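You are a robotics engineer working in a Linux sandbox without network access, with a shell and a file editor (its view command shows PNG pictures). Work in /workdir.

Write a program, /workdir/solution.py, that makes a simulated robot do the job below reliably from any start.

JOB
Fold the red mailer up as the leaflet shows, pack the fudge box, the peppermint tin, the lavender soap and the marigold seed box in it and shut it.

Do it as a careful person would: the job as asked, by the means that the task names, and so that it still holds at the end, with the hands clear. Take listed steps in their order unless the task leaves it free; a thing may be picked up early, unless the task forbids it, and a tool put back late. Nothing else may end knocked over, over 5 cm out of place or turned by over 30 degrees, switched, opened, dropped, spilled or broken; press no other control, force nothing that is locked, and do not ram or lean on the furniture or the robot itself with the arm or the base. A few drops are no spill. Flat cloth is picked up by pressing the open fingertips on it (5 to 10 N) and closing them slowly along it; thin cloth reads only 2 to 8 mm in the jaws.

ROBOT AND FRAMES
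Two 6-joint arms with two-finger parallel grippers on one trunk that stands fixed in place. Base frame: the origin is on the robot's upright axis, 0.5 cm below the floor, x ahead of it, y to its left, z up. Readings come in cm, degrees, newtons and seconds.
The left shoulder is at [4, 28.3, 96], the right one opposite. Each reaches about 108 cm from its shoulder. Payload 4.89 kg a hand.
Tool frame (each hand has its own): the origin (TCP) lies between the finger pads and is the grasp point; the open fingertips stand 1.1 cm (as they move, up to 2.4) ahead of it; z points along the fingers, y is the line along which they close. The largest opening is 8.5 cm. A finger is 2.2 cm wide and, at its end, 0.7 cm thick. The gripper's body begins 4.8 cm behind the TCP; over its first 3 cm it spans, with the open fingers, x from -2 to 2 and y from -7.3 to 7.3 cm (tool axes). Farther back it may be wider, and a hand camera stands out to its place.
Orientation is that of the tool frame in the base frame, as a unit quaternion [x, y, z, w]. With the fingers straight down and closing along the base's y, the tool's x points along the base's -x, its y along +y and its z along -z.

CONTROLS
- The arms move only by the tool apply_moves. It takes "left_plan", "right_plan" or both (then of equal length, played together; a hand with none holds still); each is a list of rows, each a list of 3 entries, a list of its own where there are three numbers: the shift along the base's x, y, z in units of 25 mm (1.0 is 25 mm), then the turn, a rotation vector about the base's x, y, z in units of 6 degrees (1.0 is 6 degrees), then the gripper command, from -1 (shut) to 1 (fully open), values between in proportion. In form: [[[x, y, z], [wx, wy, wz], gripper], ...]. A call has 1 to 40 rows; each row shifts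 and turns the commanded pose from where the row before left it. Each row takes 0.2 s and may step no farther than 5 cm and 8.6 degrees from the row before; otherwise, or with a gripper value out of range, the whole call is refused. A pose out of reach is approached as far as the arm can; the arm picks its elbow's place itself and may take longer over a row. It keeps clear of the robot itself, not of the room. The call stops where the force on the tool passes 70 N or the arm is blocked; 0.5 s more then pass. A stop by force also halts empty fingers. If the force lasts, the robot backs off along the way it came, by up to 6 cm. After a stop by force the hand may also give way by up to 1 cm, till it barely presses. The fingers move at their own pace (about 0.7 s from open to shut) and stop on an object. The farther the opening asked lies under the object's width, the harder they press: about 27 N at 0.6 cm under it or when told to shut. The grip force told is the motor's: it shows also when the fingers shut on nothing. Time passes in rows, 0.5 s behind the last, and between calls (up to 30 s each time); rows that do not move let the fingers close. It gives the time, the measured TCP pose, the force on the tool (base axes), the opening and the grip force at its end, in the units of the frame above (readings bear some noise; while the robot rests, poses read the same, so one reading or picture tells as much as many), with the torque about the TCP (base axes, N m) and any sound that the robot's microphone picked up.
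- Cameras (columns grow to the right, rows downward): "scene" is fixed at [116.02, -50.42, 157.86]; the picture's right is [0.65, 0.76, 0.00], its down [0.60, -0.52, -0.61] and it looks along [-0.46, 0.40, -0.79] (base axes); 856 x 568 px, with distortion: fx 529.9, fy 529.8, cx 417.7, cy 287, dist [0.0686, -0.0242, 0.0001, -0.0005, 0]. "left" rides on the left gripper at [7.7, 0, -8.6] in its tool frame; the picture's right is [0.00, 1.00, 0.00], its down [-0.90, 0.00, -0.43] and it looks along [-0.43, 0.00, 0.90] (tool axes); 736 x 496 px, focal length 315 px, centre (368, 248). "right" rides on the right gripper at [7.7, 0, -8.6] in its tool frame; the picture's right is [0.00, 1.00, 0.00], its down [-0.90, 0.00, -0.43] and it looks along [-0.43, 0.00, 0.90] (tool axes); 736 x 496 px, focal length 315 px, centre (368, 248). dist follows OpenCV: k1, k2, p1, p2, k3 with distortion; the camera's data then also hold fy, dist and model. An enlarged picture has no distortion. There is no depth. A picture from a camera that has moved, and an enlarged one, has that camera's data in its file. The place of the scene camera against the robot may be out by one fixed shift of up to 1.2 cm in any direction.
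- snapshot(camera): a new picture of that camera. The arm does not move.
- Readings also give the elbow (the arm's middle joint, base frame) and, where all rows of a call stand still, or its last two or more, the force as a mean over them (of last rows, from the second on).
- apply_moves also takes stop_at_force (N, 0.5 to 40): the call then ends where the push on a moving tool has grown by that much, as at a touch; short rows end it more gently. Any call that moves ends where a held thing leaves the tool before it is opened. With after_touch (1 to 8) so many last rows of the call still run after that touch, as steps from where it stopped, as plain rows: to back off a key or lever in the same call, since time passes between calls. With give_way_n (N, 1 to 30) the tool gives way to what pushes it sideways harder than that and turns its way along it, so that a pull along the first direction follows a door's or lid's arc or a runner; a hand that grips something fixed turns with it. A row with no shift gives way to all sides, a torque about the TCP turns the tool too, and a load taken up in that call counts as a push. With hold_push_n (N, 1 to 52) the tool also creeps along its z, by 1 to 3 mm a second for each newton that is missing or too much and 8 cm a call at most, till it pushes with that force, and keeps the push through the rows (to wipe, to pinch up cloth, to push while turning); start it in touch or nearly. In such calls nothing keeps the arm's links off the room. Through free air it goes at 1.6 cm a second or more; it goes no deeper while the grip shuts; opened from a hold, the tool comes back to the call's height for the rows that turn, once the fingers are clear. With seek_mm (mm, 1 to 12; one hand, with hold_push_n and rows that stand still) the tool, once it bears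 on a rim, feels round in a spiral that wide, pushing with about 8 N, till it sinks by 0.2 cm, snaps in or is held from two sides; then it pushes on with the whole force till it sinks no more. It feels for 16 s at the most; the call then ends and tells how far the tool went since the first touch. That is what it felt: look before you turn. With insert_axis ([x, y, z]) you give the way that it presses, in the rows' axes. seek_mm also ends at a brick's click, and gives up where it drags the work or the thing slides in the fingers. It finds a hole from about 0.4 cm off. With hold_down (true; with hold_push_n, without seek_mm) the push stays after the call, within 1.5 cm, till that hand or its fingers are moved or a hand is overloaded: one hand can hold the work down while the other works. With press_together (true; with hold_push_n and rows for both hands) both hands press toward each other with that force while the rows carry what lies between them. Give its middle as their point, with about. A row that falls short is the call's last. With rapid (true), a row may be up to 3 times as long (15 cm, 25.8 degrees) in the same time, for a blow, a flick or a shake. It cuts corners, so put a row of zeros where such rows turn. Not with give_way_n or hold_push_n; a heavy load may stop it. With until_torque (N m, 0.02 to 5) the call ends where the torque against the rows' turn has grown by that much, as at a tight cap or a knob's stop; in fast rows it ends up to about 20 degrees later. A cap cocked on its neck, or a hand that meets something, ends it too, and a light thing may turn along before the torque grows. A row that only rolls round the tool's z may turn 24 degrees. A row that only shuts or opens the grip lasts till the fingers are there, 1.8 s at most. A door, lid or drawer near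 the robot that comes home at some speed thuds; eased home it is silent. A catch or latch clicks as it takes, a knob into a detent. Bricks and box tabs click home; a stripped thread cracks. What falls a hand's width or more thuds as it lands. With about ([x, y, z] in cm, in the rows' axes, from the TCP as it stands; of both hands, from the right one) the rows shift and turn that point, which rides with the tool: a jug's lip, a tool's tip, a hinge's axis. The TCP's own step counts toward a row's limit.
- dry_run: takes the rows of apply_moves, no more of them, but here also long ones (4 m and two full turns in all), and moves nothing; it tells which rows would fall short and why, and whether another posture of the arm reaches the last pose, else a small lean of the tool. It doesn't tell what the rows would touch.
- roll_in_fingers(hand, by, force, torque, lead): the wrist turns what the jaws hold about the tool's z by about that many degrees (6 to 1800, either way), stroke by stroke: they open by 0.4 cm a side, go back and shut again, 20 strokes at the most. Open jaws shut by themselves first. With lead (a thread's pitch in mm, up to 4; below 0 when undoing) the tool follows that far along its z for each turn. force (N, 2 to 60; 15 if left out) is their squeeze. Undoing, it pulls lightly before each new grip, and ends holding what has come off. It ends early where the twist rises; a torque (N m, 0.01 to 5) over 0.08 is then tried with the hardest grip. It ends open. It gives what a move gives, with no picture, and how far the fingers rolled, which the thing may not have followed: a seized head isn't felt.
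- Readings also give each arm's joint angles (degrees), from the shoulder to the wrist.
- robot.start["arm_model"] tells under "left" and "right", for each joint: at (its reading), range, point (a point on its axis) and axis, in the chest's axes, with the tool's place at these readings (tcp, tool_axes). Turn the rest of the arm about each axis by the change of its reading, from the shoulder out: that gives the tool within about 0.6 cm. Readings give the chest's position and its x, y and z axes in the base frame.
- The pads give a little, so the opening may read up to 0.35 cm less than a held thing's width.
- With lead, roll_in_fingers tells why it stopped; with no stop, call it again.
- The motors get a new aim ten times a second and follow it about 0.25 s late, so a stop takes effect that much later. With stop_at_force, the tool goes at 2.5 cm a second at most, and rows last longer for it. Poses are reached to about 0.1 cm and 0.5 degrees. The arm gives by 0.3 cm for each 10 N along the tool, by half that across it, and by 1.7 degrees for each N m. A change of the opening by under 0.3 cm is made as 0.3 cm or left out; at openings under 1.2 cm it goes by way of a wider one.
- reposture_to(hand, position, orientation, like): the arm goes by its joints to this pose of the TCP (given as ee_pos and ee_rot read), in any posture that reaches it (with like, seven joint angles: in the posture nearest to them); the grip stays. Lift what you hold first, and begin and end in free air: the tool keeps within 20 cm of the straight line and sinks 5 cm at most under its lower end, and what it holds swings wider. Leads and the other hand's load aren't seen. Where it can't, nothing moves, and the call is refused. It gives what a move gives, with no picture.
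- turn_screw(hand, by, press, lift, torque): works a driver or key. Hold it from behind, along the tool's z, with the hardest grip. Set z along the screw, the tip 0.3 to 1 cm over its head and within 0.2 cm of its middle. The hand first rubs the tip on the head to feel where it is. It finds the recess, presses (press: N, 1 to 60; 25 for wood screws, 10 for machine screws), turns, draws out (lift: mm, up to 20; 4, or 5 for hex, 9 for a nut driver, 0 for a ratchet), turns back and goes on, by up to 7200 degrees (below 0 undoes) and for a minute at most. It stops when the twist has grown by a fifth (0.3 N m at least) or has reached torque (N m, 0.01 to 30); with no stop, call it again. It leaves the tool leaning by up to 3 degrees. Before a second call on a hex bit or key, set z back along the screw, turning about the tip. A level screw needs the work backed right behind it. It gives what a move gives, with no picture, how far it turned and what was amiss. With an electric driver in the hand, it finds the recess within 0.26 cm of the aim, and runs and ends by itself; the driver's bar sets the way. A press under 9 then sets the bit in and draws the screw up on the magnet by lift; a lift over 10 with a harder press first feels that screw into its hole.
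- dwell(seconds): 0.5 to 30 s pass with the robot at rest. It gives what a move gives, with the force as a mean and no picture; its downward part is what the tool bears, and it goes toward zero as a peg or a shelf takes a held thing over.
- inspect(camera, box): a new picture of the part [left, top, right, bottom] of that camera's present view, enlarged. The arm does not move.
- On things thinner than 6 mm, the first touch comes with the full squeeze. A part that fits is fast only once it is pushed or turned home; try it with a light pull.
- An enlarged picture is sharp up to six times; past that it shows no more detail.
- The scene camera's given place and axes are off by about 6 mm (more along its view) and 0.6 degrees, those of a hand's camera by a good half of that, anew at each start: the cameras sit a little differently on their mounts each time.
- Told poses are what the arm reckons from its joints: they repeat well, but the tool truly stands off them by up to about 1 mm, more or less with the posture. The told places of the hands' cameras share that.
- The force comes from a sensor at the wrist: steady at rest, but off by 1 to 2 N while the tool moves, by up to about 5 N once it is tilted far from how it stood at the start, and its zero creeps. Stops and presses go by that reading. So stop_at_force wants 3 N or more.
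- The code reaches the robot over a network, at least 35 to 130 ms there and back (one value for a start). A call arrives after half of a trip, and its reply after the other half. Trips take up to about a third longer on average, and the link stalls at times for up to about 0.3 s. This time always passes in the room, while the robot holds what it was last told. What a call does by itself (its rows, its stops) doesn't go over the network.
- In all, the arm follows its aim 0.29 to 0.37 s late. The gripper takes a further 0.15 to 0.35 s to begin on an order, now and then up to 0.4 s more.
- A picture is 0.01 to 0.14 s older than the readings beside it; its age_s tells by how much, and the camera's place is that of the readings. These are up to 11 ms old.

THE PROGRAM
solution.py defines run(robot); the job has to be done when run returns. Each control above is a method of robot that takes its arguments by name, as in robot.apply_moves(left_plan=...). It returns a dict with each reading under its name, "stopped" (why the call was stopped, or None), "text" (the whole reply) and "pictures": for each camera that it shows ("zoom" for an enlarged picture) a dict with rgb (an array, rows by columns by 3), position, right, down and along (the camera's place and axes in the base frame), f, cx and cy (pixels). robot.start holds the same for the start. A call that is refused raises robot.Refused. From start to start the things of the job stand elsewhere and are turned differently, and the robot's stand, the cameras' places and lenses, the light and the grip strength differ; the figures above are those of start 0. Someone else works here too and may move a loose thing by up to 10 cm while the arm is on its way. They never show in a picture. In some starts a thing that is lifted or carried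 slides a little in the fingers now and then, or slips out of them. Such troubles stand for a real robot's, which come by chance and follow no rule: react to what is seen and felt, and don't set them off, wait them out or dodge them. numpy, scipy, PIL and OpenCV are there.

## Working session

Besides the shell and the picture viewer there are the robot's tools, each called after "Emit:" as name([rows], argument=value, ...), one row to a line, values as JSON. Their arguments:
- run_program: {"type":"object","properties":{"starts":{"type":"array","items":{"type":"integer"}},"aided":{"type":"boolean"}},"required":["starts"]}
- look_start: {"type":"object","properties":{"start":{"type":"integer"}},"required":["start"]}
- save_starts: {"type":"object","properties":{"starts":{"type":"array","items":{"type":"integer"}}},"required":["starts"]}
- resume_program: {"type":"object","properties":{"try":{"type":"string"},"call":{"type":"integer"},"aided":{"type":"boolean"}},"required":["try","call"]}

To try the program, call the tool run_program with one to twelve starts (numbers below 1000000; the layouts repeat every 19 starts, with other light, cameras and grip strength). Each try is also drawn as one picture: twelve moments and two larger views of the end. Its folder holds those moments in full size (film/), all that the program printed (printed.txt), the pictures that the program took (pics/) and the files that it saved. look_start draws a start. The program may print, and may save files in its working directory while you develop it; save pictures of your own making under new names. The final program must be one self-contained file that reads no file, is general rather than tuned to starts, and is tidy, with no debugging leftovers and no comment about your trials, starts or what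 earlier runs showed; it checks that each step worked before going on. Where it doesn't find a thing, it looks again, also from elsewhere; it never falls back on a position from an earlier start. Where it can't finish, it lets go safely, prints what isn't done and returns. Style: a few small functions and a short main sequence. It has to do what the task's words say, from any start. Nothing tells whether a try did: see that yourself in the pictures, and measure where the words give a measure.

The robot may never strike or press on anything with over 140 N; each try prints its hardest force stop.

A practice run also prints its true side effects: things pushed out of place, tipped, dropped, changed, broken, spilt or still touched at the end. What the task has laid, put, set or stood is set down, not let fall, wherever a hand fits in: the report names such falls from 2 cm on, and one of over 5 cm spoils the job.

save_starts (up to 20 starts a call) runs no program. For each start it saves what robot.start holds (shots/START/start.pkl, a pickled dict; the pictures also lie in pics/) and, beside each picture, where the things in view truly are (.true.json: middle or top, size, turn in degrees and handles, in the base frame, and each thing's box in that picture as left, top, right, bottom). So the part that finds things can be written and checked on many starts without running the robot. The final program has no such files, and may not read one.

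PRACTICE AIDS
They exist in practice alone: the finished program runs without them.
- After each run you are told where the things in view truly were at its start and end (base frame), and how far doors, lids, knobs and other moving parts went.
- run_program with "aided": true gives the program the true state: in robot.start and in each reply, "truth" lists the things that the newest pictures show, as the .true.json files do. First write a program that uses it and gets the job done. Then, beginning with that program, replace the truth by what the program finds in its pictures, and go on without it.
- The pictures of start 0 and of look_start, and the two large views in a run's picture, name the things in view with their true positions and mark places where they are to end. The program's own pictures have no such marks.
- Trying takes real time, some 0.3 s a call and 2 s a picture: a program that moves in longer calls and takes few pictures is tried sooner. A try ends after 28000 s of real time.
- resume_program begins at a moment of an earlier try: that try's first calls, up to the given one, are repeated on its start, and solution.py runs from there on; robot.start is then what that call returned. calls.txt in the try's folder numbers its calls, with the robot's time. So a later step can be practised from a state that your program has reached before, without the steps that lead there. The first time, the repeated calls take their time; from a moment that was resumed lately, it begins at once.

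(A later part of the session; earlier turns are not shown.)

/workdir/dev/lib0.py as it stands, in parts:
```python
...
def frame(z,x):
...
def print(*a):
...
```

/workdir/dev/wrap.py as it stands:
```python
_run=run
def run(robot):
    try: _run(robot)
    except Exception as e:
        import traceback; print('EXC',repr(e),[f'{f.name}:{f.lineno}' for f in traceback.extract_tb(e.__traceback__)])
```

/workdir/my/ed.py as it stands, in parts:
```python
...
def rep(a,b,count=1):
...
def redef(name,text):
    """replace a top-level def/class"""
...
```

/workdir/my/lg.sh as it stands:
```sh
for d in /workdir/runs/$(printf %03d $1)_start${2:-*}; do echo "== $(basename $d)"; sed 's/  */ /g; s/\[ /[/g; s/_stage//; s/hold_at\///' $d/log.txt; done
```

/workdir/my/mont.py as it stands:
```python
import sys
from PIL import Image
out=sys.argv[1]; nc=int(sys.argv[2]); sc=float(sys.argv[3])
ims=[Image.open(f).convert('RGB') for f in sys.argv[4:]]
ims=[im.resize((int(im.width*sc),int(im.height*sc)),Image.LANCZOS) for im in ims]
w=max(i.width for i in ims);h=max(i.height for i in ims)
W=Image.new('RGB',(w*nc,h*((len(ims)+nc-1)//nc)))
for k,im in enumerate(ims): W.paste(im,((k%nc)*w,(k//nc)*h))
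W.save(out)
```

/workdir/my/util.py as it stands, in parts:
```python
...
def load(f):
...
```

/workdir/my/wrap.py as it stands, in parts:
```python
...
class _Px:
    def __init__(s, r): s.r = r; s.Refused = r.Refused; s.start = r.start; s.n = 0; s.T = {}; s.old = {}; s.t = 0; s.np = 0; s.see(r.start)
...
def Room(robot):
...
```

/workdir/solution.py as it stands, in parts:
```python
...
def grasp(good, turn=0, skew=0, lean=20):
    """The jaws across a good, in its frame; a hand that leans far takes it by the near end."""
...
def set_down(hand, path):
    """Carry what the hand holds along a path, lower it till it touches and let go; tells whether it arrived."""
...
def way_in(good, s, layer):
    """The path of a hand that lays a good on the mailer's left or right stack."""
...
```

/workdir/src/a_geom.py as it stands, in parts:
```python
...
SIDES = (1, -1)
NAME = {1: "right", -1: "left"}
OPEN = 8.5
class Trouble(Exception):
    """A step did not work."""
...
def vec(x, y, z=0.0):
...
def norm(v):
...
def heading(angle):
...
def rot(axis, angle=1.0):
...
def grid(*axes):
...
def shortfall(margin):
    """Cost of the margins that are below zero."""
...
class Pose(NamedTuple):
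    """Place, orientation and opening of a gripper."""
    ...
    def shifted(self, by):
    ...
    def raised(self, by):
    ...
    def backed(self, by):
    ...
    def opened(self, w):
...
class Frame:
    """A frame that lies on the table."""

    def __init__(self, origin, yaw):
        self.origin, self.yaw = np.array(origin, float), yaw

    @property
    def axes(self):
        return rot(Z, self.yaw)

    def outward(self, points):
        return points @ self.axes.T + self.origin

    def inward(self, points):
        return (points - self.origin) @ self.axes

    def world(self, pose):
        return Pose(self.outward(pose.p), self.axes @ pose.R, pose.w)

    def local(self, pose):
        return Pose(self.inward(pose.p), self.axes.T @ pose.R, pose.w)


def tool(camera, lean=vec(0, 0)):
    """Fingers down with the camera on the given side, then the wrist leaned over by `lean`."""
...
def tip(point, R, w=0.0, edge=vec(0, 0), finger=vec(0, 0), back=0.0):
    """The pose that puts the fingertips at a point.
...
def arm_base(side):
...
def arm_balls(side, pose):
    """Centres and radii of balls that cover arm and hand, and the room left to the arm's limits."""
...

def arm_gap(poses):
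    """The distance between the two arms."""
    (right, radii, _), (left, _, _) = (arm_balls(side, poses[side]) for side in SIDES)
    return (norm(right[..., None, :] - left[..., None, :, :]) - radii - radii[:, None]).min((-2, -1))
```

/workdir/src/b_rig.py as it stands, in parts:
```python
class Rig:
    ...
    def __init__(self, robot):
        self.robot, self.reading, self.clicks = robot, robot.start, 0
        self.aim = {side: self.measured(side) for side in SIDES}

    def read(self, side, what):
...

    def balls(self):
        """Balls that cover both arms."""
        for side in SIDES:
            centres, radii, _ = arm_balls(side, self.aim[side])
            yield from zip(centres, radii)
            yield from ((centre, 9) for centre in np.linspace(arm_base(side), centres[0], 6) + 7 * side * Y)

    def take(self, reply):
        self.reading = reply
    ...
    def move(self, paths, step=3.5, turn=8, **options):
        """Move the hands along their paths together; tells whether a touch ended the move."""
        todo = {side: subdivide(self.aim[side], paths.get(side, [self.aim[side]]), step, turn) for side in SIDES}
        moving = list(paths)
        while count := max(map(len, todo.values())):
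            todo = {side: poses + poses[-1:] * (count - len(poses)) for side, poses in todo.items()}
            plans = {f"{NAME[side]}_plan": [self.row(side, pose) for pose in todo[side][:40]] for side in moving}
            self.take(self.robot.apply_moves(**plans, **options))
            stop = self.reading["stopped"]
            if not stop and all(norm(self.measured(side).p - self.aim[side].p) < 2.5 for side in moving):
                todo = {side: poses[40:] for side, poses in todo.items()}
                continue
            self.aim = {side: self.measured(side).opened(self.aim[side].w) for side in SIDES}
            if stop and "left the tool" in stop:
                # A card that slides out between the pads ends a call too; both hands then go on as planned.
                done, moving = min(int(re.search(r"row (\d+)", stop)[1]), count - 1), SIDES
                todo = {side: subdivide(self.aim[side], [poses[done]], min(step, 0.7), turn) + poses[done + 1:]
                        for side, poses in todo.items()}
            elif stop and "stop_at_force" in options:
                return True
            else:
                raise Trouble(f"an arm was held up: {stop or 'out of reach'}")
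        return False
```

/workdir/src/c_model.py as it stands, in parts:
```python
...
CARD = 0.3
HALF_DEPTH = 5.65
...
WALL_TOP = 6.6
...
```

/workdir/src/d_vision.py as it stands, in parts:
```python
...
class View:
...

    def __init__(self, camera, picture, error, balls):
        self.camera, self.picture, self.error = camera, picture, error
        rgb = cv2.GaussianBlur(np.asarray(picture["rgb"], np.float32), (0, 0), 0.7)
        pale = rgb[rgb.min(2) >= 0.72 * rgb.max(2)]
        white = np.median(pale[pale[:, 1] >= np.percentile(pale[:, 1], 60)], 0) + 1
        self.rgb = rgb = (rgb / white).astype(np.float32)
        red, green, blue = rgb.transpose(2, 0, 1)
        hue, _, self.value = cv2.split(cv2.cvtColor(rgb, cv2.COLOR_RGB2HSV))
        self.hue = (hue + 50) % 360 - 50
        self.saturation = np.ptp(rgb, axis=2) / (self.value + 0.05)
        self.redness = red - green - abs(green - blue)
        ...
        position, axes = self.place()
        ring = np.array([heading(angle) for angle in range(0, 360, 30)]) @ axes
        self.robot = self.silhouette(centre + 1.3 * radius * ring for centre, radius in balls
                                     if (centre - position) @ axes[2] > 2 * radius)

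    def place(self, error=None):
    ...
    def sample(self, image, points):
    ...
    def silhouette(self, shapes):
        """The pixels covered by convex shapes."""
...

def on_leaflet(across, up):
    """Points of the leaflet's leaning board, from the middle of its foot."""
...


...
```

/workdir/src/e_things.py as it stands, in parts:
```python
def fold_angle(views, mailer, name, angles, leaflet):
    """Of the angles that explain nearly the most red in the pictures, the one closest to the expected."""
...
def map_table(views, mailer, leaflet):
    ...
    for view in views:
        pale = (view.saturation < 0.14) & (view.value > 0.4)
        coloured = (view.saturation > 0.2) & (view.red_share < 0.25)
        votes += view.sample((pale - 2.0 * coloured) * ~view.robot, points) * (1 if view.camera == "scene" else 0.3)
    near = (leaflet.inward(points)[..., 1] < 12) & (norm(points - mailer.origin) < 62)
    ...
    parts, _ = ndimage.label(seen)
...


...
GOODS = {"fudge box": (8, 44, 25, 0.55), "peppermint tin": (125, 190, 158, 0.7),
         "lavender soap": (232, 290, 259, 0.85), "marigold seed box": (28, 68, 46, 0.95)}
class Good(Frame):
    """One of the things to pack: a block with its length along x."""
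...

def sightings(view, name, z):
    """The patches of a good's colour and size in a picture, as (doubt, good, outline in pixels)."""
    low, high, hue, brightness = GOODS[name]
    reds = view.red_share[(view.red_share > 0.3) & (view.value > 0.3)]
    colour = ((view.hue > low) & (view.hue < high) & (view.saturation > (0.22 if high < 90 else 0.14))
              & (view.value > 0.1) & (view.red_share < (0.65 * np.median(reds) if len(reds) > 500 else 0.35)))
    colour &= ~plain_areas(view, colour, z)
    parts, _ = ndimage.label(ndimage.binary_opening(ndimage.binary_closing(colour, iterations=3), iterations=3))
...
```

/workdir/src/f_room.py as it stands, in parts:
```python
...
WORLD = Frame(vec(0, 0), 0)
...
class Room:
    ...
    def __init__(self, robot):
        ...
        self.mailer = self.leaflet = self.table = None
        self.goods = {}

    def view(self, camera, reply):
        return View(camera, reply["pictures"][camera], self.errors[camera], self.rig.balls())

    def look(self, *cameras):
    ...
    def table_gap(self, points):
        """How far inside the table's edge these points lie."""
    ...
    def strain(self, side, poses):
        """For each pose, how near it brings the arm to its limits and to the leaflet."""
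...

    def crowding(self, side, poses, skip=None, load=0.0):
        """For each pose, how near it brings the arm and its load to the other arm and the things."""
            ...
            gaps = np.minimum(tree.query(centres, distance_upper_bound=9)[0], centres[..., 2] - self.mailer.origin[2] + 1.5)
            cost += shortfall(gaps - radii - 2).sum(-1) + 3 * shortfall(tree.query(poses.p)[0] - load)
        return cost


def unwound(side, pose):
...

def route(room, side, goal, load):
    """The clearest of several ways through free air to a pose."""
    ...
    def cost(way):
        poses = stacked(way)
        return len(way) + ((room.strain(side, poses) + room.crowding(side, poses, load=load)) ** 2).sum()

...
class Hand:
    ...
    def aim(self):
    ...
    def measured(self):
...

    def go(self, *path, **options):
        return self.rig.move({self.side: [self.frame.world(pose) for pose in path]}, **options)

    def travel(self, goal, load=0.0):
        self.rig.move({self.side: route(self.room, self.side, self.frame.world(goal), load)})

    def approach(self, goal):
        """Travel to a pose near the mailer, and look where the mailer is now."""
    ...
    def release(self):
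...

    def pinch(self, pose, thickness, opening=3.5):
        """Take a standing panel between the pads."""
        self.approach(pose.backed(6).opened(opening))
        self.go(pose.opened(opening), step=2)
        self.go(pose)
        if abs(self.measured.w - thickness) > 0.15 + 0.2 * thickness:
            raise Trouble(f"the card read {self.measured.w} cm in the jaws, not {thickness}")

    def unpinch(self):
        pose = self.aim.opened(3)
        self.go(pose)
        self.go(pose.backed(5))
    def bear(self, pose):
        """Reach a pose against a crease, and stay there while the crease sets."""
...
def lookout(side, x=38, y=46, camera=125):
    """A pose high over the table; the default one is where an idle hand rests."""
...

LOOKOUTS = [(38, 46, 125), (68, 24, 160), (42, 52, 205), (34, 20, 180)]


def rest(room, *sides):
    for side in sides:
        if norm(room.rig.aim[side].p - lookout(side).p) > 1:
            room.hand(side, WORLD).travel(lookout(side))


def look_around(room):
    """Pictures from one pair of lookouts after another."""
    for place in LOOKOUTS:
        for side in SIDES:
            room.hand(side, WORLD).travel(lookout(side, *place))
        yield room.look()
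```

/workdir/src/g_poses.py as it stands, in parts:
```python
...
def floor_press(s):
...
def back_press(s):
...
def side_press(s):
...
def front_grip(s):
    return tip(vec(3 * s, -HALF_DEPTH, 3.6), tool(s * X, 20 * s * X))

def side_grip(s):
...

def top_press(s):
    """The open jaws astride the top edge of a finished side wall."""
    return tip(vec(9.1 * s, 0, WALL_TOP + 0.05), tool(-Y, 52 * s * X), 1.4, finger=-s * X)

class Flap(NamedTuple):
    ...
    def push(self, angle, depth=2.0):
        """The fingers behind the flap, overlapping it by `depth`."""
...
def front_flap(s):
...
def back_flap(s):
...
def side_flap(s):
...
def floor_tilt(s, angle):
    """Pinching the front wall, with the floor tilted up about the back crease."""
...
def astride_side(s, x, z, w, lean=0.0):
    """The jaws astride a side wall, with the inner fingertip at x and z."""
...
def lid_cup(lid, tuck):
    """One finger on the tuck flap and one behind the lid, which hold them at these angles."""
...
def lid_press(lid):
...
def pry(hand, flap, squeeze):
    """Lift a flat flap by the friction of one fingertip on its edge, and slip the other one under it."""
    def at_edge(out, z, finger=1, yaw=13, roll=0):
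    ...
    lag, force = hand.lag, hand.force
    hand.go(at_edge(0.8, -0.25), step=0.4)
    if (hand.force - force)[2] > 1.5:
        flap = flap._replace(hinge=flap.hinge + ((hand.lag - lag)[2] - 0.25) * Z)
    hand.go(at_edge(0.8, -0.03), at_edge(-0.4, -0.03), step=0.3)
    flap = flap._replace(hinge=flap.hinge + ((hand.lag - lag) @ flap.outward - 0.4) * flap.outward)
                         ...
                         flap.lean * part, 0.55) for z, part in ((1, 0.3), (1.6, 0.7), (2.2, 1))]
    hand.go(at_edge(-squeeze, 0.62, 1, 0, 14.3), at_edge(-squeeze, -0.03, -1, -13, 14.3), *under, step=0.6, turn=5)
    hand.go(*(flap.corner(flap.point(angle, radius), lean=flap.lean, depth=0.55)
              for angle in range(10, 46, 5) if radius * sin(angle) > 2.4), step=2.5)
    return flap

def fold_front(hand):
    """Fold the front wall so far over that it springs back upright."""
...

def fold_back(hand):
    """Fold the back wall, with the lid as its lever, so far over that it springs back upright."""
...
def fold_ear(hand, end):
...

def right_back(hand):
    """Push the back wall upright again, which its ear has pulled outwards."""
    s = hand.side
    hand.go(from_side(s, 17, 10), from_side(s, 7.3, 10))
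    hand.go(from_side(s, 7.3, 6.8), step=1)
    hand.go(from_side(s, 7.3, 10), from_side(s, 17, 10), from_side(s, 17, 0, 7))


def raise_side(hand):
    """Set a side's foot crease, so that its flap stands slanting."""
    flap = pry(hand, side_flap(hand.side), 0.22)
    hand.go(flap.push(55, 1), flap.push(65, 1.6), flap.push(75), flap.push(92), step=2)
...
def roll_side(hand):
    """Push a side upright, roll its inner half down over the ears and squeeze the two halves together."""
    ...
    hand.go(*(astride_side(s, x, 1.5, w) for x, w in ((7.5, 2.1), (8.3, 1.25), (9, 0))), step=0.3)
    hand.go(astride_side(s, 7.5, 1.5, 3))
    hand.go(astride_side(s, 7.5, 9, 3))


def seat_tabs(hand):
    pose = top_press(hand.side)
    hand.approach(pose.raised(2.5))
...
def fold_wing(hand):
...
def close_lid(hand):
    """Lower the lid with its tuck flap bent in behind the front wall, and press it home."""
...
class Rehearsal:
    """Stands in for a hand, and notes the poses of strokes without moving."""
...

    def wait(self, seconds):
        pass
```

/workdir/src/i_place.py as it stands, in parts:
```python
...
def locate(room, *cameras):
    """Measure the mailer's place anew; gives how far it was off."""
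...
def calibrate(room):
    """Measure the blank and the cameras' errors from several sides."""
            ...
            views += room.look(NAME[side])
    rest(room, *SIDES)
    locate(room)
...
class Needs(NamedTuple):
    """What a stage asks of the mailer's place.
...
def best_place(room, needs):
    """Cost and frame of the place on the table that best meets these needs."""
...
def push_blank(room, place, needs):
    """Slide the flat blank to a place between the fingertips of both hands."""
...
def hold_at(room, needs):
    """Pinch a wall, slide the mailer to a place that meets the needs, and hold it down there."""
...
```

```bash
cd /workdir && ls pics dev | head -60; ls runs/002_start12/pics | head -20; python3 - <<'E'
import json
d=json.load(open('/workdir/shots/3/pics/000_scene.true.json'))
print([k for k in d if k!='things'])
for t in d['things']:
    if t['name'] in('red mailer inside','fudge box','red mailer','mailer leaflet','red mailer lid') or 'goal' in t['name']: print(t)
E
```

```text
dev:
e1.py
e2.py
e3.py
e4.py
e5.py
e6.py
e7.py
e8.py
kin.py
lib0.py
steps.py
wrap.py

pics:
000_left.json
000_left.png
000_right.json
000_right.png
000_scene.json
000_scene.png
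001_zoom.json
001_zoom.png
002_zoom.json
002_zoom.png
003_zoom.json
003_zoom.png
004_zoom.json
004_zoom.png
005_zoom.json
005_zoom.png
006_zoom.json
006_zoom.png
007_zoom.json
007_zoom.png
['time_s']
{'name': 'red mailer', 'centre': [69.7, -4.1, 73.7], 'size': [18.6, 11.3, 0.3], 'yaw': -1.0, 'tilt': 0, 'foot_top_z': [73.6, 73.9], 'box': [331, 294, 438, 384]}
{'name': 'fudge box', 'centre': [33.9, -8.0, 74.6], 'size': [6.5, 3.9, 2.0], 'yaw': -54.0, 'tilt': 0, 'foot_top_z': [73.6, 75.6], 'box': [269, 216, 304, 246]}
{'name': 'red mailer inside', 'top': [69.7, -3.7, 73.9], 'size': [14.2, 8.6], 'yaw': -1.0}
{'name': 'red mailer lid', 'centre': [70.0, 13.4, 73.7], 'moves': 'turns', 'axis': [1.0, -0.02, 0.0], 'pivot': [69.9, 7.9, 73.7], 'now': -0.0, 'shut_open': [90.0, 0.0], 'box': [423, 270, 523, 344]}
{'name': 'mailer leaflet', 'centre': [79.2, 35.0, 86.9], 'size': [42.0, 19.3, 26.5], 'yaw': -4.0, 'tilt': 0, 'foot_top_z': [73.6, 100.1], 'box': [498, 107, 751, 394]}
```

```bash
cd /workdir && python3 my/mont.py /tmp/l.png 4 0.5 pics/00[1-7]_zoom.png
```

```text
Traceback (most recent call last):
  File "/workdir/my/mont.py", line 4, in <module>
    ims=[Image.open(f).convert('RGB') for f in sys.argv[4:]]
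         ~~~~~~~~~~^^^
FileNotFoundError: [Errno 2] No such file or directory: 'pics/00[1-7]_zoom.png'
```

View /tmp/l.png

```text
The path /tmp/l.png does not exist. Please provide a valid path.
```

```bash
cd /workdir && python3 my/mont.py /tmp/l.png 4 0.5 runs/002_start12/pics/00[1-7]_zoom.png
```

```text
(no output)
```

View /tmp/l.png

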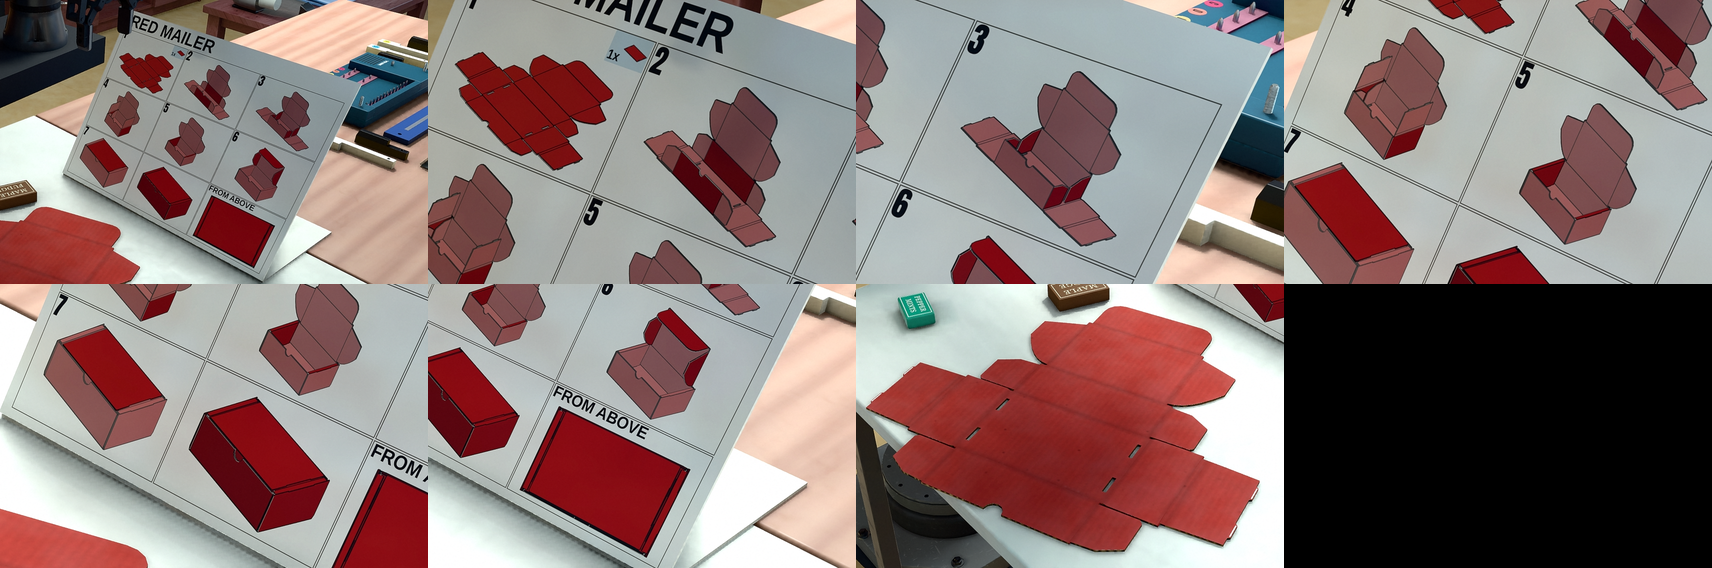

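```bash
cd /workdir && sed -n '/^42[3-9] /p;/^38[0-9] /p;/^390 /p;/^40[0-6] /p;/^48[0-9] /p;/^49[0-9] /p' runs/033_start0/trace.txt | sed 's/  */ /g; s/\[ /[/g; s/_stage//; s/e\[.*\] -*[0-9]*//' 
```

```text
380 pack/pick_up l[-13.8 -26.2 3. ] F[0 0 -1] w4.28 r[20.8 -40.2 39.4] F[-1 0 0] w8.53  
381 pack/pick_up l[-13.9 -26.2 4.5] F[-1 0 -2] w4.28 r[20.8 -40.2 39.4] F[0 1 0] w8.53  
382 pack/travel l[-2.8 -9.2 11.7] F[0 0 -2] w4.28 r[20.8 -40.2 39.4] F[-1 0 0] w8.53  
386 pack/set_down/travel l[-2.8 -9.3 11.6] F[-1 0 -2] w4.28 r[20.6 -40.2 39.4] F[-1 0 0] w8.53  
387 pack/set_down l[-2.9 -0.3 4.7] F[1 0 -2] w4.28 r[20.6 -40.2 39.4] F[-1 0 0] w8.53  
388 pack/set_down l[-2.8 -0.3 3.6] F[1 1 -1] w4.28 r[20.6 -40.2 39.4] F[-1 0 0] w8.53  
389 pack/set_down l[-2.8 -0.3 3.6] F[1 0 -1] w5.33 r[20.6 -40.2 39.4] F[-1 0 0] w8.53  
390 pack/set_down l[-2.8 -9.3 13.6] F[0 1 -2] w5.33 r[20.6 -40.2 39.4] F[-1 0 0] w8.53  
402 pack/set_down/travel l[-50.7 18.2 39.6] F[0 0 -1] w8.53 r[-3.4 -9.5 11.5] F[0 1 0] w3.81  
403 pack/set_down l[-50.7 18.2 39.6] F[0 0 -2] w8.53 r[-3.5 -0.4 6.6] F[0 1 0] w3.81  
404 pack/set_down l[-50.7 18.2 39.6] F[0 0 -1] w8.53 r[-3.5 -0.4 5.7] F[0 0 2] w3.81  
405 pack/set_down l[-50.7 18.2 39.6] F[0 0 -2] w8.53 r[-3.5 -0.4 5.6] F[0 0 1] w4.8  
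406 pack/set_down l[-50.7 18.2 39.6] F[0 0 -1] w8.53 r[-3.3 -9.4 13.4] F[0 1 0] w4.8  
423 pack/pick_up l[-50.7 18.3 39.5] F[0 -1 -1] w8.53 r[38.6 14. 4.4] F[0 1 -1] w4.37  
424 pack/travel l[-50.7 18.3 39.5] F[1 0 -1] w8.53 r[25.4 2.7 11.5] F[0 1 0] w2.64  
425 pack/travel l[-50.7 18.3 39.6] F[0 0 0] w8.53 r[2.7 -9.4 11.6] F[0 1 0] w2.64  
429 pack/set_down/travel l[-50.9 17.9 39.6] F[0 0 -1] w8.53 r[2.7 -9.4 11.6] F[0 1 0] w2.64  
483 lid/press l[-11.5 -0. 8.9] F[-2 0 -2] w1.36 r[20.2 -40.3 39.6] F[-1 1 0] w8.53  
484 lid/press l[-11.6 0. 7.2] F[-2 -1 21] w1.71 r[20.2 -40.3 39.6] F[-1 0 0] w8.53  
485 lid/close_lid/approach/travel l[-11.6 0. 7.2] F[-2 -1 20] w1.77 r[-0.1 9.1 25.8] F[-1 0 -1] w5.74  
489 lid/close_lid l[-11.4 0.1 7.2] F[-2 0 21] w1.71 r[-0.1 6.6 20.4] F[-1 1 -1] w5.42  l=2
490 lid/close_lid l[-11.4 0.1 7.2] F[-3 1 20] w1.71 r[-0. -2.7 14.2] F[-2 1 2] w5.15  bw=91 l=50 tf=60
491 lid/close_lid l[-11.4 0.1 7.2] F[-3 0 20] w1.71 r[-0. -2.9 13.4] F[-1 -4 5] w3.25  bw=89 l=54 tf=116
492 lid/close_lid l[-11.4 0.1 7.2] F[-2 0 20] w1.71 r[-0.1 -4.5 10.6] F[0 -2 4] w3.56  l=69 tf=108
493 lid/close_lid l[-11.4 0.1 7.2] F[-2 -1 21] w1.71 r[-0.1 -5.4 9.9] F[0 1 1] w6.57  tf=102
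494 lid/close_lid l[-11.4 0.1 7.2] F[-2 0 20] w1.71 r[-0.1 -6. 6.8] F[0 -1 4] w6.6  l=92 tf=88
495 lid/close_lid/wait/wait l[-11.4 0.1 7.2] F[-2 0 20] w1.71 r[-0.1 -6. 6.8] F[0 -1 4] w6.6  
496 lid/close_lid l[-11.4 0.1 7.2] F[-2 0 21] w1.71 r[-0.1 -6. 8.2] F[0 1 0] w6.57  
497 lid/close_lid l[-11.4 0.1 7.2] F[-2 0 20] w1.71 r[-0.1 -6. 17.2] F[0 1 1] w6.57  
498 lid/release l[-11.3 0.1 10.4] F[-2 0 -3] w1.95 r[-0.1 -6. 17.2] F[0 1 0] w6.57  
```

```bash
cd /workdir && wc -l src/* | tail -1 && head -12 my/build.py | cut -c1-160 && cp -r src /tmp/src_033 && grep -n "def pry" -A3 src/g_poses.py | head
```

```text
 1540 total
"""build.py [final] [upto=K] [resume=RUN:START:K] [extra=FILE]"""
import sys,glob,base64,zlib,pickle
o=dict(a.split('=') if '=' in a else (a,1) for a in sys.argv[1:])
s=''.join(open(f).read() for f in sorted(glob.glob('/workdir/src/[a-z]_*.py')))
if 'extra' in o: s+=open(o['extra']).read()
if 'final' not in o:
    w=open('/workdir/my/wrap.py').read().replace('_UPTO = 99',f"_UPTO = {o.get('upto',99)}")
    if 'resume' in o:
        r,st,k=o['resume'].split(':'); f=glob.glob(f'/workdir/runs/{int(r):03d}_start{st}/state_{k}.pkl')[0]; b=open(f,'rb').read()
        w=w.replace('_RESUME = None',f"_RESUME = _pk.loads(_zl.decompress(_b64.b64decode({base64.b64encode(zlib.compress(b))!r})))")
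        print(f.split('/')[3],'call',pickle.loads(b)['n'])
    s+=w
127:def pry(hand, flap, squeeze):
128-    """Lift a flat flap by the friction of one fingertip on its edge, and slip the other one under it."""
129-    def at_edge(out, z, finger=1, yaw=13, roll=0):
130-        return flap.corner(flap.point(0, flap.length + out) + z * Z, finger, yaw, roll)
```

```bash
cd /workdir && sh my/lg.sh 33 0 | grep -E 'loc.*(pack|press|close)' | tail -8; ls runs/033_start0/pics/*.png | tail -14 | xargs -n1 basename | tr '\n' ' '; cd runs/033_start0/pics; python3 ../../../my/mont.py /tmp/l.png 3 0.6 $(ls *.png | tail -12 | head -9)
```

```text
 loc 357 p133 press 0.3 n393 e[-1 -2 1] -0 
 loc 385 p143 pack 0.2 n299 e[0 -2 1] -0 
 loc 401 p147 pack 0.1 n333 e[0 -2 1] -0 
 loc 428 p152 pack 0.1 n334 e[0 -2 1] -0 
 loc 446 p159 pack 0.0 n319 e[0 -2 1] -0 
 loc 472 p164 pack 0.0 n335 e[0 -2 1] -0 
 loc 482 p167 press 0.1 n361 e[-1 -2 1] -0 
 loc 488 p170 close_lid 0.2 n253 e[1 -2 1] -1 
481_right.png 492_right.png 499_scene.png 500_left.png 501_right.png 509_scene.png 510_left.png 511_right.png 515_scene.png 516_left.png 517_right.png 528_scene.png 529_left.png 530_right.png 
```

View /tmp/l.png

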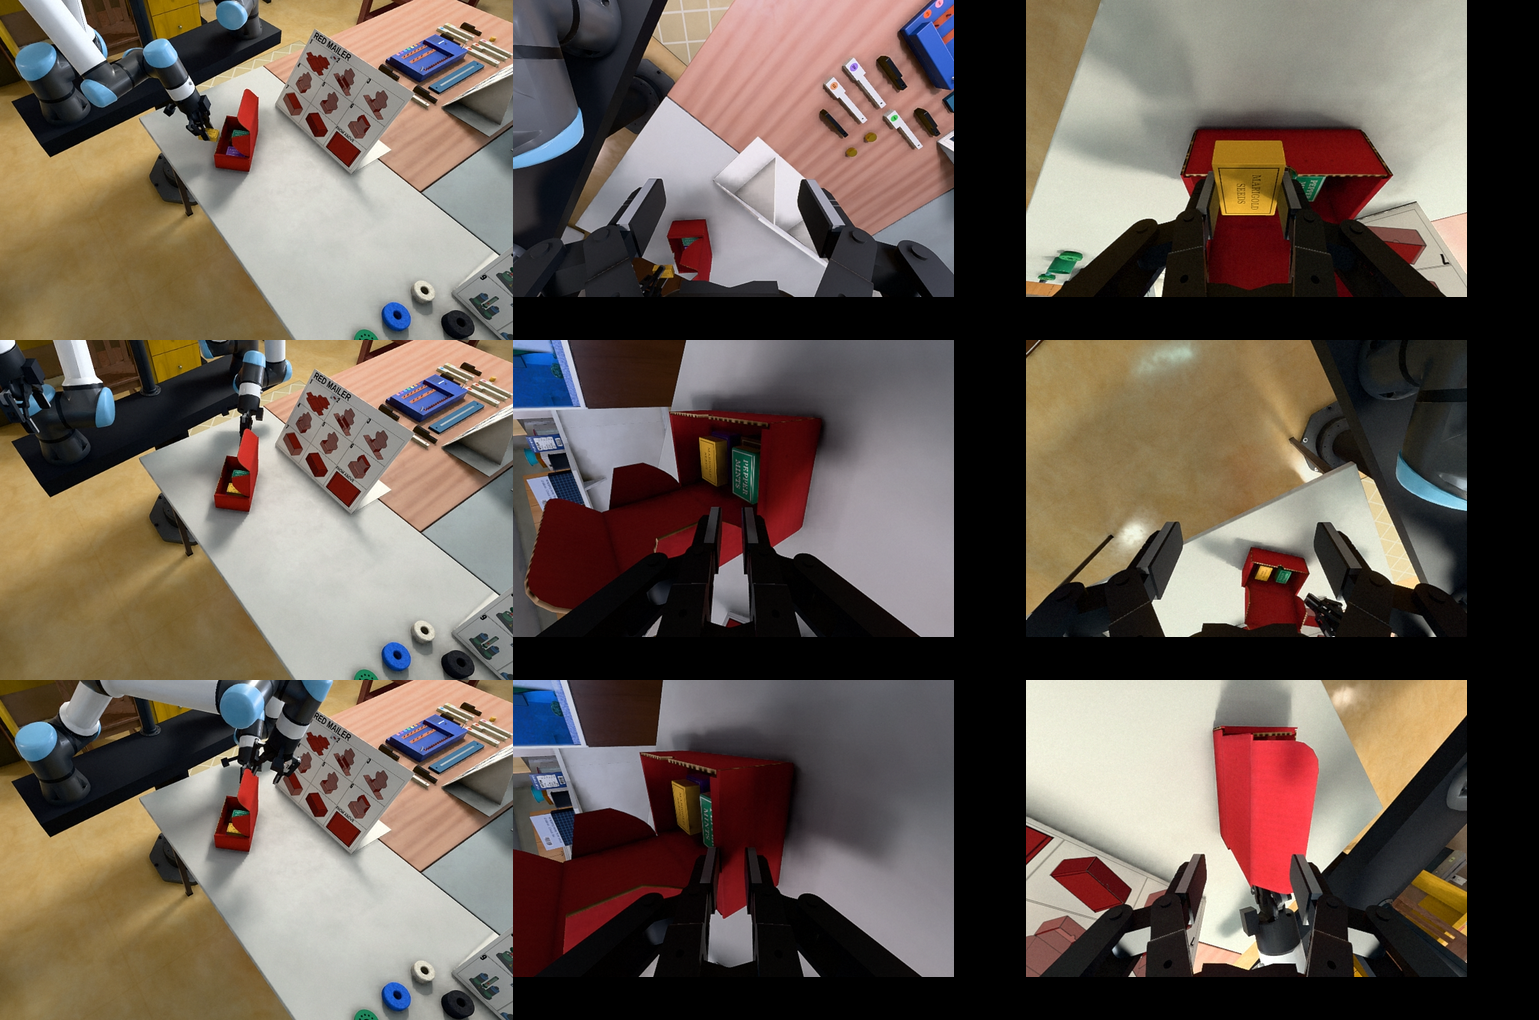

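```bash
cd /workdir && cat > /tmp/e.py <<'E'
import sys; sys.path.insert(0,'/workdir/my')
from ed import *
# ---- arms
rep('''def arm_gap(poses):''','''def hides(side, pose, eye, rays):
    """Which of the rays from an eye run into an arm."""
    centres, radii, _ = arm_balls(side, pose)
    centres = np.vstack([np.linspace(arm_base(side), centres[0], 6) + 7 * side * Y, centres]) - eye
    tangents = np.sqrt(np.maximum(norm(centres) ** 2 - (1.3 * np.r_[[9] * 6, radii]) ** 2, 0))
    return (rays / norm(rays)[..., None] @ centres.T > tangents)[..., norm(centres) > 2.5].any(-1)


def arm_gap(poses):''')
rep('''    def balls(self):
        """Balls that cover both arms."""
        for side in SIDES:
            centres, radii, _ = arm_balls(side, self.aim[side])
            yield from zip(centres, radii)
            yield from ((centre, 9) for centre in np.linspace(arm_base(side), centres[0], 6) + 7 * side * Y)

''','')
rep('''self.robot, self.reading, self.clicks = robot, robot.start, 0''','''self.robot, self.reading, self.clicks, self.load = robot, robot.start, 0, None''')
rep('''tells whether a touch ended the move."""''','''tells whether a touch or a lost load ended the move."""''')
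rep('''            if stop and "left the tool" in stop:
                # A card''','''            slipped = stop and "left the tool" in stop
            if slipped and not self.load:
                # A card''')
rep('''elif stop and "stop_at_force" in options:''','''elif slipped or stop and "stop_at_force" in options:''')
# ---- vision
rep('''def __init__(self, camera, picture, error, balls):''','''def __init__(self, camera, picture, error, hands):''')
rep('''        ring = np.array([heading(angle) for angle in range(0, 360, 30)]) @ axes
        self.robot = self.silhouette(centre + 1.3 * radius * ring for centre, radius in balls
                                     if (centre - position) @ axes[2] > 2 * radius)
''','''        rows, columns = np.mgrid[2:len(red):4, 2:len(red.T):4]
        rays = np.dstack([columns - picture["cx"], rows - picture["cy"], 0 * rows + picture["f"]]) @ axes
        robot = np.any([hides(side, pose, position, rays) for side, pose in hands.items()], 0)
        self.robot = cv2.resize(np.uint8(robot), red.shape[::-1]) > 0
        self.pale = (self.saturation < 0.14) & (self.value > 0.4) & ~self.robot
''')
rep('''        pale = (view.saturation < 0.14) & (view.value > 0.4)
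        coloured = (view.saturation > 0.2) & (view.red_share < 0.25)
        votes += view.sample((pale - 2.0 * coloured) * ~view.robot, points) * (1 if view.camera == "scene" else 0.3)''',
'''        coloured = (view.saturation > 0.2) & (view.red_share < 0.25) & ~view.robot
        votes += view.sample(view.pale - 2.0 * coloured, points) * (1 if view.camera == "scene" else 0.3)''')
rep('''def on_leaflet(across, up):''','''def follow_mailer(views, mailer):
    """If the pictures show the table where the mailer should be, look for it round about."""
    def share(images, points):
        return np.mean([view.sample(image, points).mean(-1) for view, image in zip(views, images)], 0)

    pale, cloud = [view.pale for view in views], mailer.cloud()[::6]
    if (stray := share(pale, cloud)) > 0.08:
        origins, body, finds = mailer.origin + grid(np.arange(-12, 13), np.arange(-12, 13), [0]), mailer.inward(cloud), []
        for yaw in mailer.yaw + np.arange(-30, 31, 6):
            match = share([(view.red_share > 0.25) - 1.0 * view.pale for view in views],
                          origins[:, None] + body @ rot(Z, yaw).T)
            finds.append((match.max(), Frame(origins[match.argmax()], yaw)))
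        found = max(finds, key=lambda find: find[0])[1]
        if share(pale, found.outward(body)) < stray / 2:
            mailer.origin, mailer.yaw = found.origin, found.yaw


def on_leaflet(across, up):''')
rep('''def sightings(view, name, z):
    """The patches of a good's colour and size in a picture, as (doubt, good, outline in pixels)."""
    low, high, hue, brightness = GOODS[name]
    reds = view.red_share[(view.red_share > 0.3) & (view.value > 0.3)]
    colour = ((view.hue > low) & (view.hue < high) & (view.saturation > (0.22 if high < 90 else 0.14))
              & (view.value > 0.1) & (view.red_share < (0.65 * np.median(reds) if len(reds) > 500 else 0.35)))
''','''def coloured_like(view, name):
    low, high = GOODS[name][:2]
    reds = view.red_share[(view.red_share > 0.3) & (view.value > 0.3)]
    return ((view.hue > low) & (view.hue < high) & (view.saturation > (0.22 if high < 90 else 0.14))
            & (view.value > 0.1) & (view.red_share < (0.65 * np.median(reds) if len(reds) > 500 else 0.35)))


def sightings(view, name, z):
    """The patches of a good's colour and size in a picture, as (doubt, good, outline in pixels)."""
    colour, (hue, brightness) = coloured_like(view, name), GOODS[name][2:]
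''')
# ---- room
rep('''        self.goods = {}

''','''        self.goods = {}
        self.rests = {side: resting_pose(side, robot.start["pictures"]["scene"]["position"]) for side in SIDES}

''')
rep('''self.rig.balls())''','''self.rig.aim)''')
rep('''    def crowding(self, side, poses, skip=None, load=0.0):''','''    def crowding(self, side, poses, skip=None):''')
rep('''            cost += shortfall(gaps - radii - 2).sum(-1) + 3 * shortfall(tree.query(poses.p)[0] - load)
''','''            cost += shortfall(gaps - radii - 2).sum(-1)
            if self.rig.load:
                cost += 3 * shortfall(tree.query(poses.p)[0] - 6.5) + shortfall(self.table_gap(poses.p) - 5) / 10
''')
rep('''def route(room, side, goal, load):''','''def route(room, side, goal):''')
rep('''room.crowding(side, poses, load=load)''','''room.crowding(side, poses)''')
rep('''    def travel(self, goal, load=0.0):
        self.rig.move({self.side: route(self.room, self.side, self.frame.world(goal), load)})''',
'''    def travel(self, goal):
        self.rig.move({self.side: route(self.room, self.side, self.frame.world(goal))})''')
rep('''    def go(self, *path, **options):
        return self.rig.move''','''    @property
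    def grip(self):
        return self.rig.read(self.side, "grasp_force")

    def go(self, *path, **options):
        return self.rig.move''')
rep('''    def pinch(self, pose, thickness, opening=3.5):
        """Take a standing panel between the pads."""
        self.approach(pose.backed(6).opened(opening))
        self.go(pose.opened(opening), step=2)
        self.go(pose)
        if abs(self.measured.w - thickness) > 0.15 + 0.2 * thickness:
            raise Trouble(f"the card read {self.measured.w} cm in the jaws, not {thickness}")

    def unpinch(self):
        pose = self.aim.opened(3)
''','''    def expect(self, layers):
        if abs(self.measured.w - layers * CARD - 0.05) > 0.25:
            raise Trouble(f"the jaws read {self.measured.w} cm on {layers} layers of card")

    def pinch(self, pose):
        """Take the front wall or a finished side wall between the pads."""
        layers, opening = (1, 6) if abs(pose.p[0]) < 7 else (3, 3.5)
        self.approach(pose.backed(6).opened(opening))
        self.go(pose.opened(opening), step=2)
        self.go(pose)
        self.expect(layers)
        self.room.mailer.angles["front"] = 90

    def unpinch(self):
        pose = self.aim.opened(3.5)
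''')
redef('lookout','''def lookout(side, x, y, camera, lean):
    """A pose high over the table."""
    return Pose(vec(x, -side * y, 114), tool(heading(-side * camera), lean * heading(-side * camera)), OPEN)


def resting_pose(side, eye):
    """The lookout for an idle hand that hides the least of the table from the scene camera."""
    rays = grid(range(35, 100, 4), range(-30, 25, 4), [75]) - eye
    return min((lookout(side, *at) for at in ((52, 44, 105, 15), (38, 46, 120, 15), (60, 56, 95, 20))),
               key=lambda pose: round(hides(side, pose, eye, rays).mean(), 1))''')
rep('''LOOKOUTS = [(38, 46, 125), (68, 24, 160), (42, 52, 205), (34, 20, 180)]


''','')
redef('rest','''def rest(room, *sides):
    """Send hands to their resting poses, the higher one first."""
    for side in sorted(sides or SIDES, key=lambda side: -room.rig.aim[side].p[2]):
        if norm(room.rig.aim[side].p - room.rests[side].p) > 1:
            room.hand(side, WORLD).travel(room.rests[side])''')
rep('rest(room, *SIDES)','rest(room)',0)
redef('look_around','''def look_around(room):
    """Pictures from one pair of lookouts after another."""
    rest(room)
    yield room.look()
    for at in ((68, 24, 160, 0), (42, 52, 205, 0), (38, 20, 180, -10)):
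        for side in SIDES:
            room.hand(side, WORLD).travel(lookout(side, *at))
        yield room.look()''')
# ---- poses and strokes
rep('''tip(vec(3 * s, -HALF_DEPTH, 3.6), tool(s * X, 20 * s * X))''','''tip(vec(4.2 * s, -HALF_DEPTH, 3.6), tool(s * X, 12 * s * X))''')
rep('''def top_press(s):''','''def top_press(s, x=8.85):''')
rep('''vec(9.1 * s, 0, WALL_TOP + 0.05)''','''vec(x * s, 0, WALL_TOP + 0.05)''')
rep('''    hand.go(at_edge(0.8, -0.25), step=0.4)
    if (hand.force - force)[2] > 1.5:
        flap = flap._replace(hinge=flap.hinge + ((hand.lag - lag)[2] - 0.25) * Z)
''','''    # Where the flap juts out over the table's edge, nothing is felt and the fingers start lower.
    for depth in (0.25, 0.55, 0.85):
        hand.go(at_edge(0.8, -depth), step=0.4)
        if (hand.force - force)[2] > 1.5:
            break
    flap = flap._replace(hinge=flap.hinge + ((hand.lag - lag)[2] - depth) * Z)
''')
rep('''*under, step=0.6, turn=5)
''','''*under, step=0.6, turn=5)
    flap = flap._replace(hinge=flap.hinge * [1, 1, 0])
''')
redef('fold_front','''def get_under(hand, flap, angle, squeeze=0.3):
    """Bring the fingers under a flap that stands at an angle, and raise it to 45 degrees at least."""
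    if angle < 12:
        return pry(hand, flap, squeeze)
    start = np.clip(angle - 18, 12, 55)
    hand.approach(flap.push(start, 0).shifted(2 * flap.outward))
    hand.go(*(flap.push(each, 1) for each in np.linspace(start, max(start, 45), 4)))
    return flap


def fold_front(hand, angle=0):
    """Fold the front wall so far over that it springs back upright."""
    flap = get_under(hand, front_flap(hand.side), angle)
    hand.go(flap.push(55, 1.2), *(flap.push(each, 1.6) for each in (70, 85, 100, 115, 128, 141)), step=1.5)
    hand.bear(flap.push(154, 1.5))
    hand.go(*(flap.push(each, 1.6) for each in (140, 120, 100, 80, 66)), flap.push(55, -5), step=2)''')
redef('fold_back','''def fold_back(hand, angle=30, peak=154):
    """Fold the back wall, with the lid as its lever, so far over that it springs back upright."""
    flap = get_under(hand, back_flap(hand.side), angle)
    hand.go(*map(flap.push, range(60, 111, 10)), step=4)
    hand.go(flap.push(120, 5), flap.push(130, 9), flap.push(134, 14), flap.push(136, 17.8), step=3)
    hand.bear(flap.push(peak, 17.8))
    hand.go(flap.push(130, 17), flap.push(115, 9), *map(flap.push, (100, 90, 80, 70)), flap.push(70, -4), step=4)''')
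redef('right_back','''def right_back(hand):
    """Push the back wall upright again, which its ear has pulled outwards."""
    flap = get_under(hand, back_flap(hand.side), 75)
    hand.go(*map(flap.push, (65, 75, 85, 96)))
    hand.wait(2)
    hand.go(flap.push(86), flap.push(76), flap.push(76, -4))''')
rep('''def raise_side(hand):''','''def raise_side(hand, angle=0):''')
rep('''flap = pry(hand, side_flap(hand.side), 0.22)''','''flap = get_under(hand, side_flap(hand.side), angle, 0.22)''')
rep('''    hand.go(astride_side(s, 7.5, 1.5, 3))
''','''    hand.expect(3)
    hand.go(astride_side(s, 7.5, 1.5, 3))
''')
rep('''def seat_tabs(hand):
    pose = top_press(hand.side)''','''def seat_tabs(hand, x=8.85):
    pose = top_press(hand.side, x)''')
redef('close_lid','''def close_lid(hand, angle=0):
    """Lower the lid with its tuck flap bent in behind the front wall, and press it home."""
    angle = min(angle, 45)
    hand.approach(lid_cup(angle - 8, 40).raised(5))
    hand.go(lid_cup(angle - 8, 40), lid_cup(angle, 52))
    hand.go(*(lid_cup(lid, 65) for lid in np.linspace(angle, 50, 6)[1:]), step=1.5)
    hand.go(*(lid_cup(51, tuck) for tuck in (75, 85, 95, 105, 115, 122)), step=0.7, turn=4)
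    hand.go(lid_cup(61, 120), lid_cup(68, 113), step=0.7, turn=4)
    hand.go(lid_press(70), lid_press(70), turn=4)
    if hand.go(lid_press(78), lid_press(86), step=0.5, stop_at_force=18):
        raise Trouble("a flap of the lid caught on a wall")
    hand.go(lid_press(94), step=0.5)
    hand.wait(3)
    hand.go(lid_press(90).raised(1), step=0.3)
    hand.go(lid_press(90).raised(10))''')
rep('''    def wait(self, seconds):
        pass
''','''    def wait(self, _):
        pass

    expect = wait
''')
E
python3 /tmp/e.py
cat > src/j_fold.py <<'E'
# ---------------------------------------------------------------- stages of the folding

def measure(room, expected):
    """Note the angles of creases as the pictures show them."""
    mailer, views = room.mailer, room.look()
    mailer.angles.update(expected)
    locate(room, views)
    for name, angle in expected.items():
        mailer.angles[name] = fold_angle(views, mailer, name, np.arange(0, angle + 30, 3), room.leaflet)


def work(side, hold, *strokes):
    """An entry for Needs.work, with only those poses that differ clearly."""
    poses = Rehearsal(side, *strokes).poses
    distinct = {(*np.round(pose.backed(24).p / 3), *np.round(4 * pose.R[:, 0])): pose for pose in poses}
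    return side, list(distinct.values()), hold


def front_stage(room):
    angle = room.mailer.angles.get("front", 0)
    needs = min((Needs([work(s, floor_press(-s), fold_front)], (vec(0, 12),), (vec(3.5 * s, -13),)) for s in SIDES),
                key=lambda needs: best_place(room, needs)[0])
    if angle < 12:
        push_blank(room, needs)
        calibrate(room)
    s, _, press = needs.work[0]
    room.hand(-s).press(press)
    fold_front(room.hand(s), angle)
    room.hand(-s).release()


def back_needs(s):
    tilts = [floor_tilt(s, angle) for angle in (0, 35, 70)]
    return Needs([(-s, [back_press(-s), side_press(-s)], tilts[0]), (s, tilts, back_press(-s)),
                  (-s, [back_press(-s).raised(14)], tilts[1]), work(s, side_press(-s), fold_back)],
                 (vec(-18 * s, 0), vec(0, 14)))


def crease_back(room, hand, holder):
    """Start the back crease by tilting the floor up, so that the lid comes off the table."""
    s = hand.side
    holder.press(back_press(-s))
    hand.go(*(floor_tilt(s, angle) for angle in np.linspace(0, 70, 9)))
    hand.wait(2)
    hand.go(*(floor_tilt(s, angle) for angle in np.linspace(70, 36, 5)))
    holder.release()
    holder.go(back_press(-s).raised(14))
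    hand.go(*(floor_tilt(s, angle) for angle in np.linspace(36, 0, 5)))
    hand.expect(1)
    measure(room, {"back": 33})
    if room.mailer.angles["back"] < 18:
        raise Trouble("the back crease did not give")


def back_stage(room):
    mailer = room.mailer
    s = min(SIDES, key=lambda s: best_place(room, back_needs(s))[0] + room.strain(s, mailer.world(floor_tilt(s, 0))))
    hand, holder = hold_at(room, back_needs(s)), room.hand(-s)
    if mailer.angles.get("back", 0) < 40:
        crease_back(room, hand, holder)
    holder.press(side_press(-s))
    hand.unpinch()
    for peak in (154, 162):
        fold_back(hand, mailer.angles["back"], peak)
        rest(room, s)
        measure(room, {"back": 90})
        if not 18 <= mailer.angles["back"] < 81:
            break
    holder.release()


def ear_stage(room, s):
    hand = room.hand(s)
    holder = hold_at(room, Needs([work(s, front_grip(-s), *(partial(fold_ear, end=end) for end in SIDES), right_back)]))
    for end, name in ((1, "back ear"), (-1, "front ear")):
        if room.mailer.angles.get((name, s), 0) < 66:
            fold_ear(hand, end)
    right_back(hand)
    holder.unpinch()


def raise_stage(room, s):
    holder = hold_at(room, Needs([work(s, front_grip(-s), raise_side)], pried=(vec(23 * s, 0),)))
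    raise_side(room.hand(s), room.mailer.angles.get(("outer", s), 0))
    holder.unpinch()


def roll_stage(room, s):
    hand, angles, clicks = room.hand(s), room.mailer.angles, room.rig.clicks
    grip = side_grip(-s) if ("inner", -s) in angles else front_grip(-s)
    holder = hold_at(room, Needs([work(s, grip, roll_side, seat_tabs)]))
    if ("inner", s) not in angles:
        roll_side(hand)
        angles.update({(name, s): 90 for name in ("outer", "top", "inner", "front ear", "back ear")}, back=90)
    for x in (8.85, 8.6, 9.1):
        seat_tabs(hand, x)
        if room.rig.clicks > clicks:
            return holder.unpinch()
    raise Trouble("the tabs did not click home")


def wing_stage(room, s):
    holder = hold_at(room, Needs([work(s, side_grip(-s), fold_wing)]))
    fold_wing(room.hand(s))
    holder.unpinch()


def lid_stage(room, stroke):
    """Work on the lid, at a place where the mailer can be packed as well."""
    packing = [pose for s in SIDES for pose in way_in(Good("any", vec(0, 0)), s)]
    needs = Needs([(1, packing[:1], side_grip(-1)), work(1, top_press(-1), fold_tuck, close_lid),
                   (1, packing, None), (-1, packing, None)], (vec(0, -10),))
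    if not lies_at(room.mailer, best_place(room, needs)[1]):
        hold_at(room, needs).unpinch()
    room.hand(-1).press(top_press(-1))
    stroke(room.hand(1))
    room.hand(-1).release()


def shut(room):
    lid_stage(room, partial(close_lid, angle=room.mailer.angles.get("lid", 0)))


E
cat > src/k_main.py <<'E'
# ---------------------------------------------------------------- the job

def stages():
    """Title, action and, for each crease that is checked after it, the usual and the least angle."""
    walls = {"back": (87, 63), "front": (87, 57)}
    yield "finding the things", survey, {}
    yield "the front wall", front_stage, {"front": (90, 66)}
    yield "the back wall", back_stage, walls
    for s in SIDES:
        ears = {("back ear", s): (84, 57), ("front ear", s): (84, 57)}
        yield f"the {NAME[s]} ears", partial(ear_stage, s=s), {**ears, **walls}
    for s in SIDES:
        yield f"raising the {NAME[s]} side", partial(raise_stage, s=s), {("outer", s): (51, 36)}
    for s in SIDES:
        yield f"locking the {NAME[s]} side", partial(roll_stage, s=s), {}
    for s in SIDES:
        yield f"the {NAME[s]} lid wing", partial(wing_stage, s=s), {("wing", s): (87, 66)}
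    yield "the tuck flap", partial(lid_stage, stroke=fold_tuck), {"tuck": (45, 24)}
    for name, s in zip(GOODS, (-1, -1, 1, 1)):
        yield f"packing the {name}", partial(pack, name=name, s=s), {}
    yield "shutting the lid", shut, {"tuck": (90, 0), "lid": (90, 81)}


def let_go(room):
    """Put back what a hand carries, and take the hands off the mailer."""
    if load := room.rig.load:
        set_down(room, load.good, [load.grasp.raised(1.5), load.grasp])
    for hand in (room.hand(side, WORLD) for side in SIDES):
        if hand.aim.p[2] < 105:
            pose = hand.measured.opened(min(OPEN, hand.measured.w + 2))
            hand.go(pose)
            hand.go(pose.backed(6), step=2)
    rest(room)


def carry_out(room, action, folds):
    """Do a stage, and do it again if it did not work; gives what was wrong at the last try, if anything."""
    for _ in range(4):
        try:
            try:
                action(room)
                rest(room)
            finally:
                let_go(room)
                if folds:
                    measure(room, {name: usual for name, (usual, _) in folds.items()})
            if all(room.mailer.angles[name] >= least for name, (_, least) in folds.items()):
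                return None
            wrong = "a fold did not stay"
        except (Trouble, room.rig.robot.Refused) as trouble:
            wrong = trouble
    return wrong


def run(robot):
    room, todo = Room(robot), list(stages())
    for done, (_, action, folds) in enumerate(todo):
        if wrong := carry_out(room, action, folds):
            print(f"Stopped because {wrong}. Not done: {', '.join(title for title, _, _ in todo[done:])}.")
            return
E
```

```text
(no output)
```

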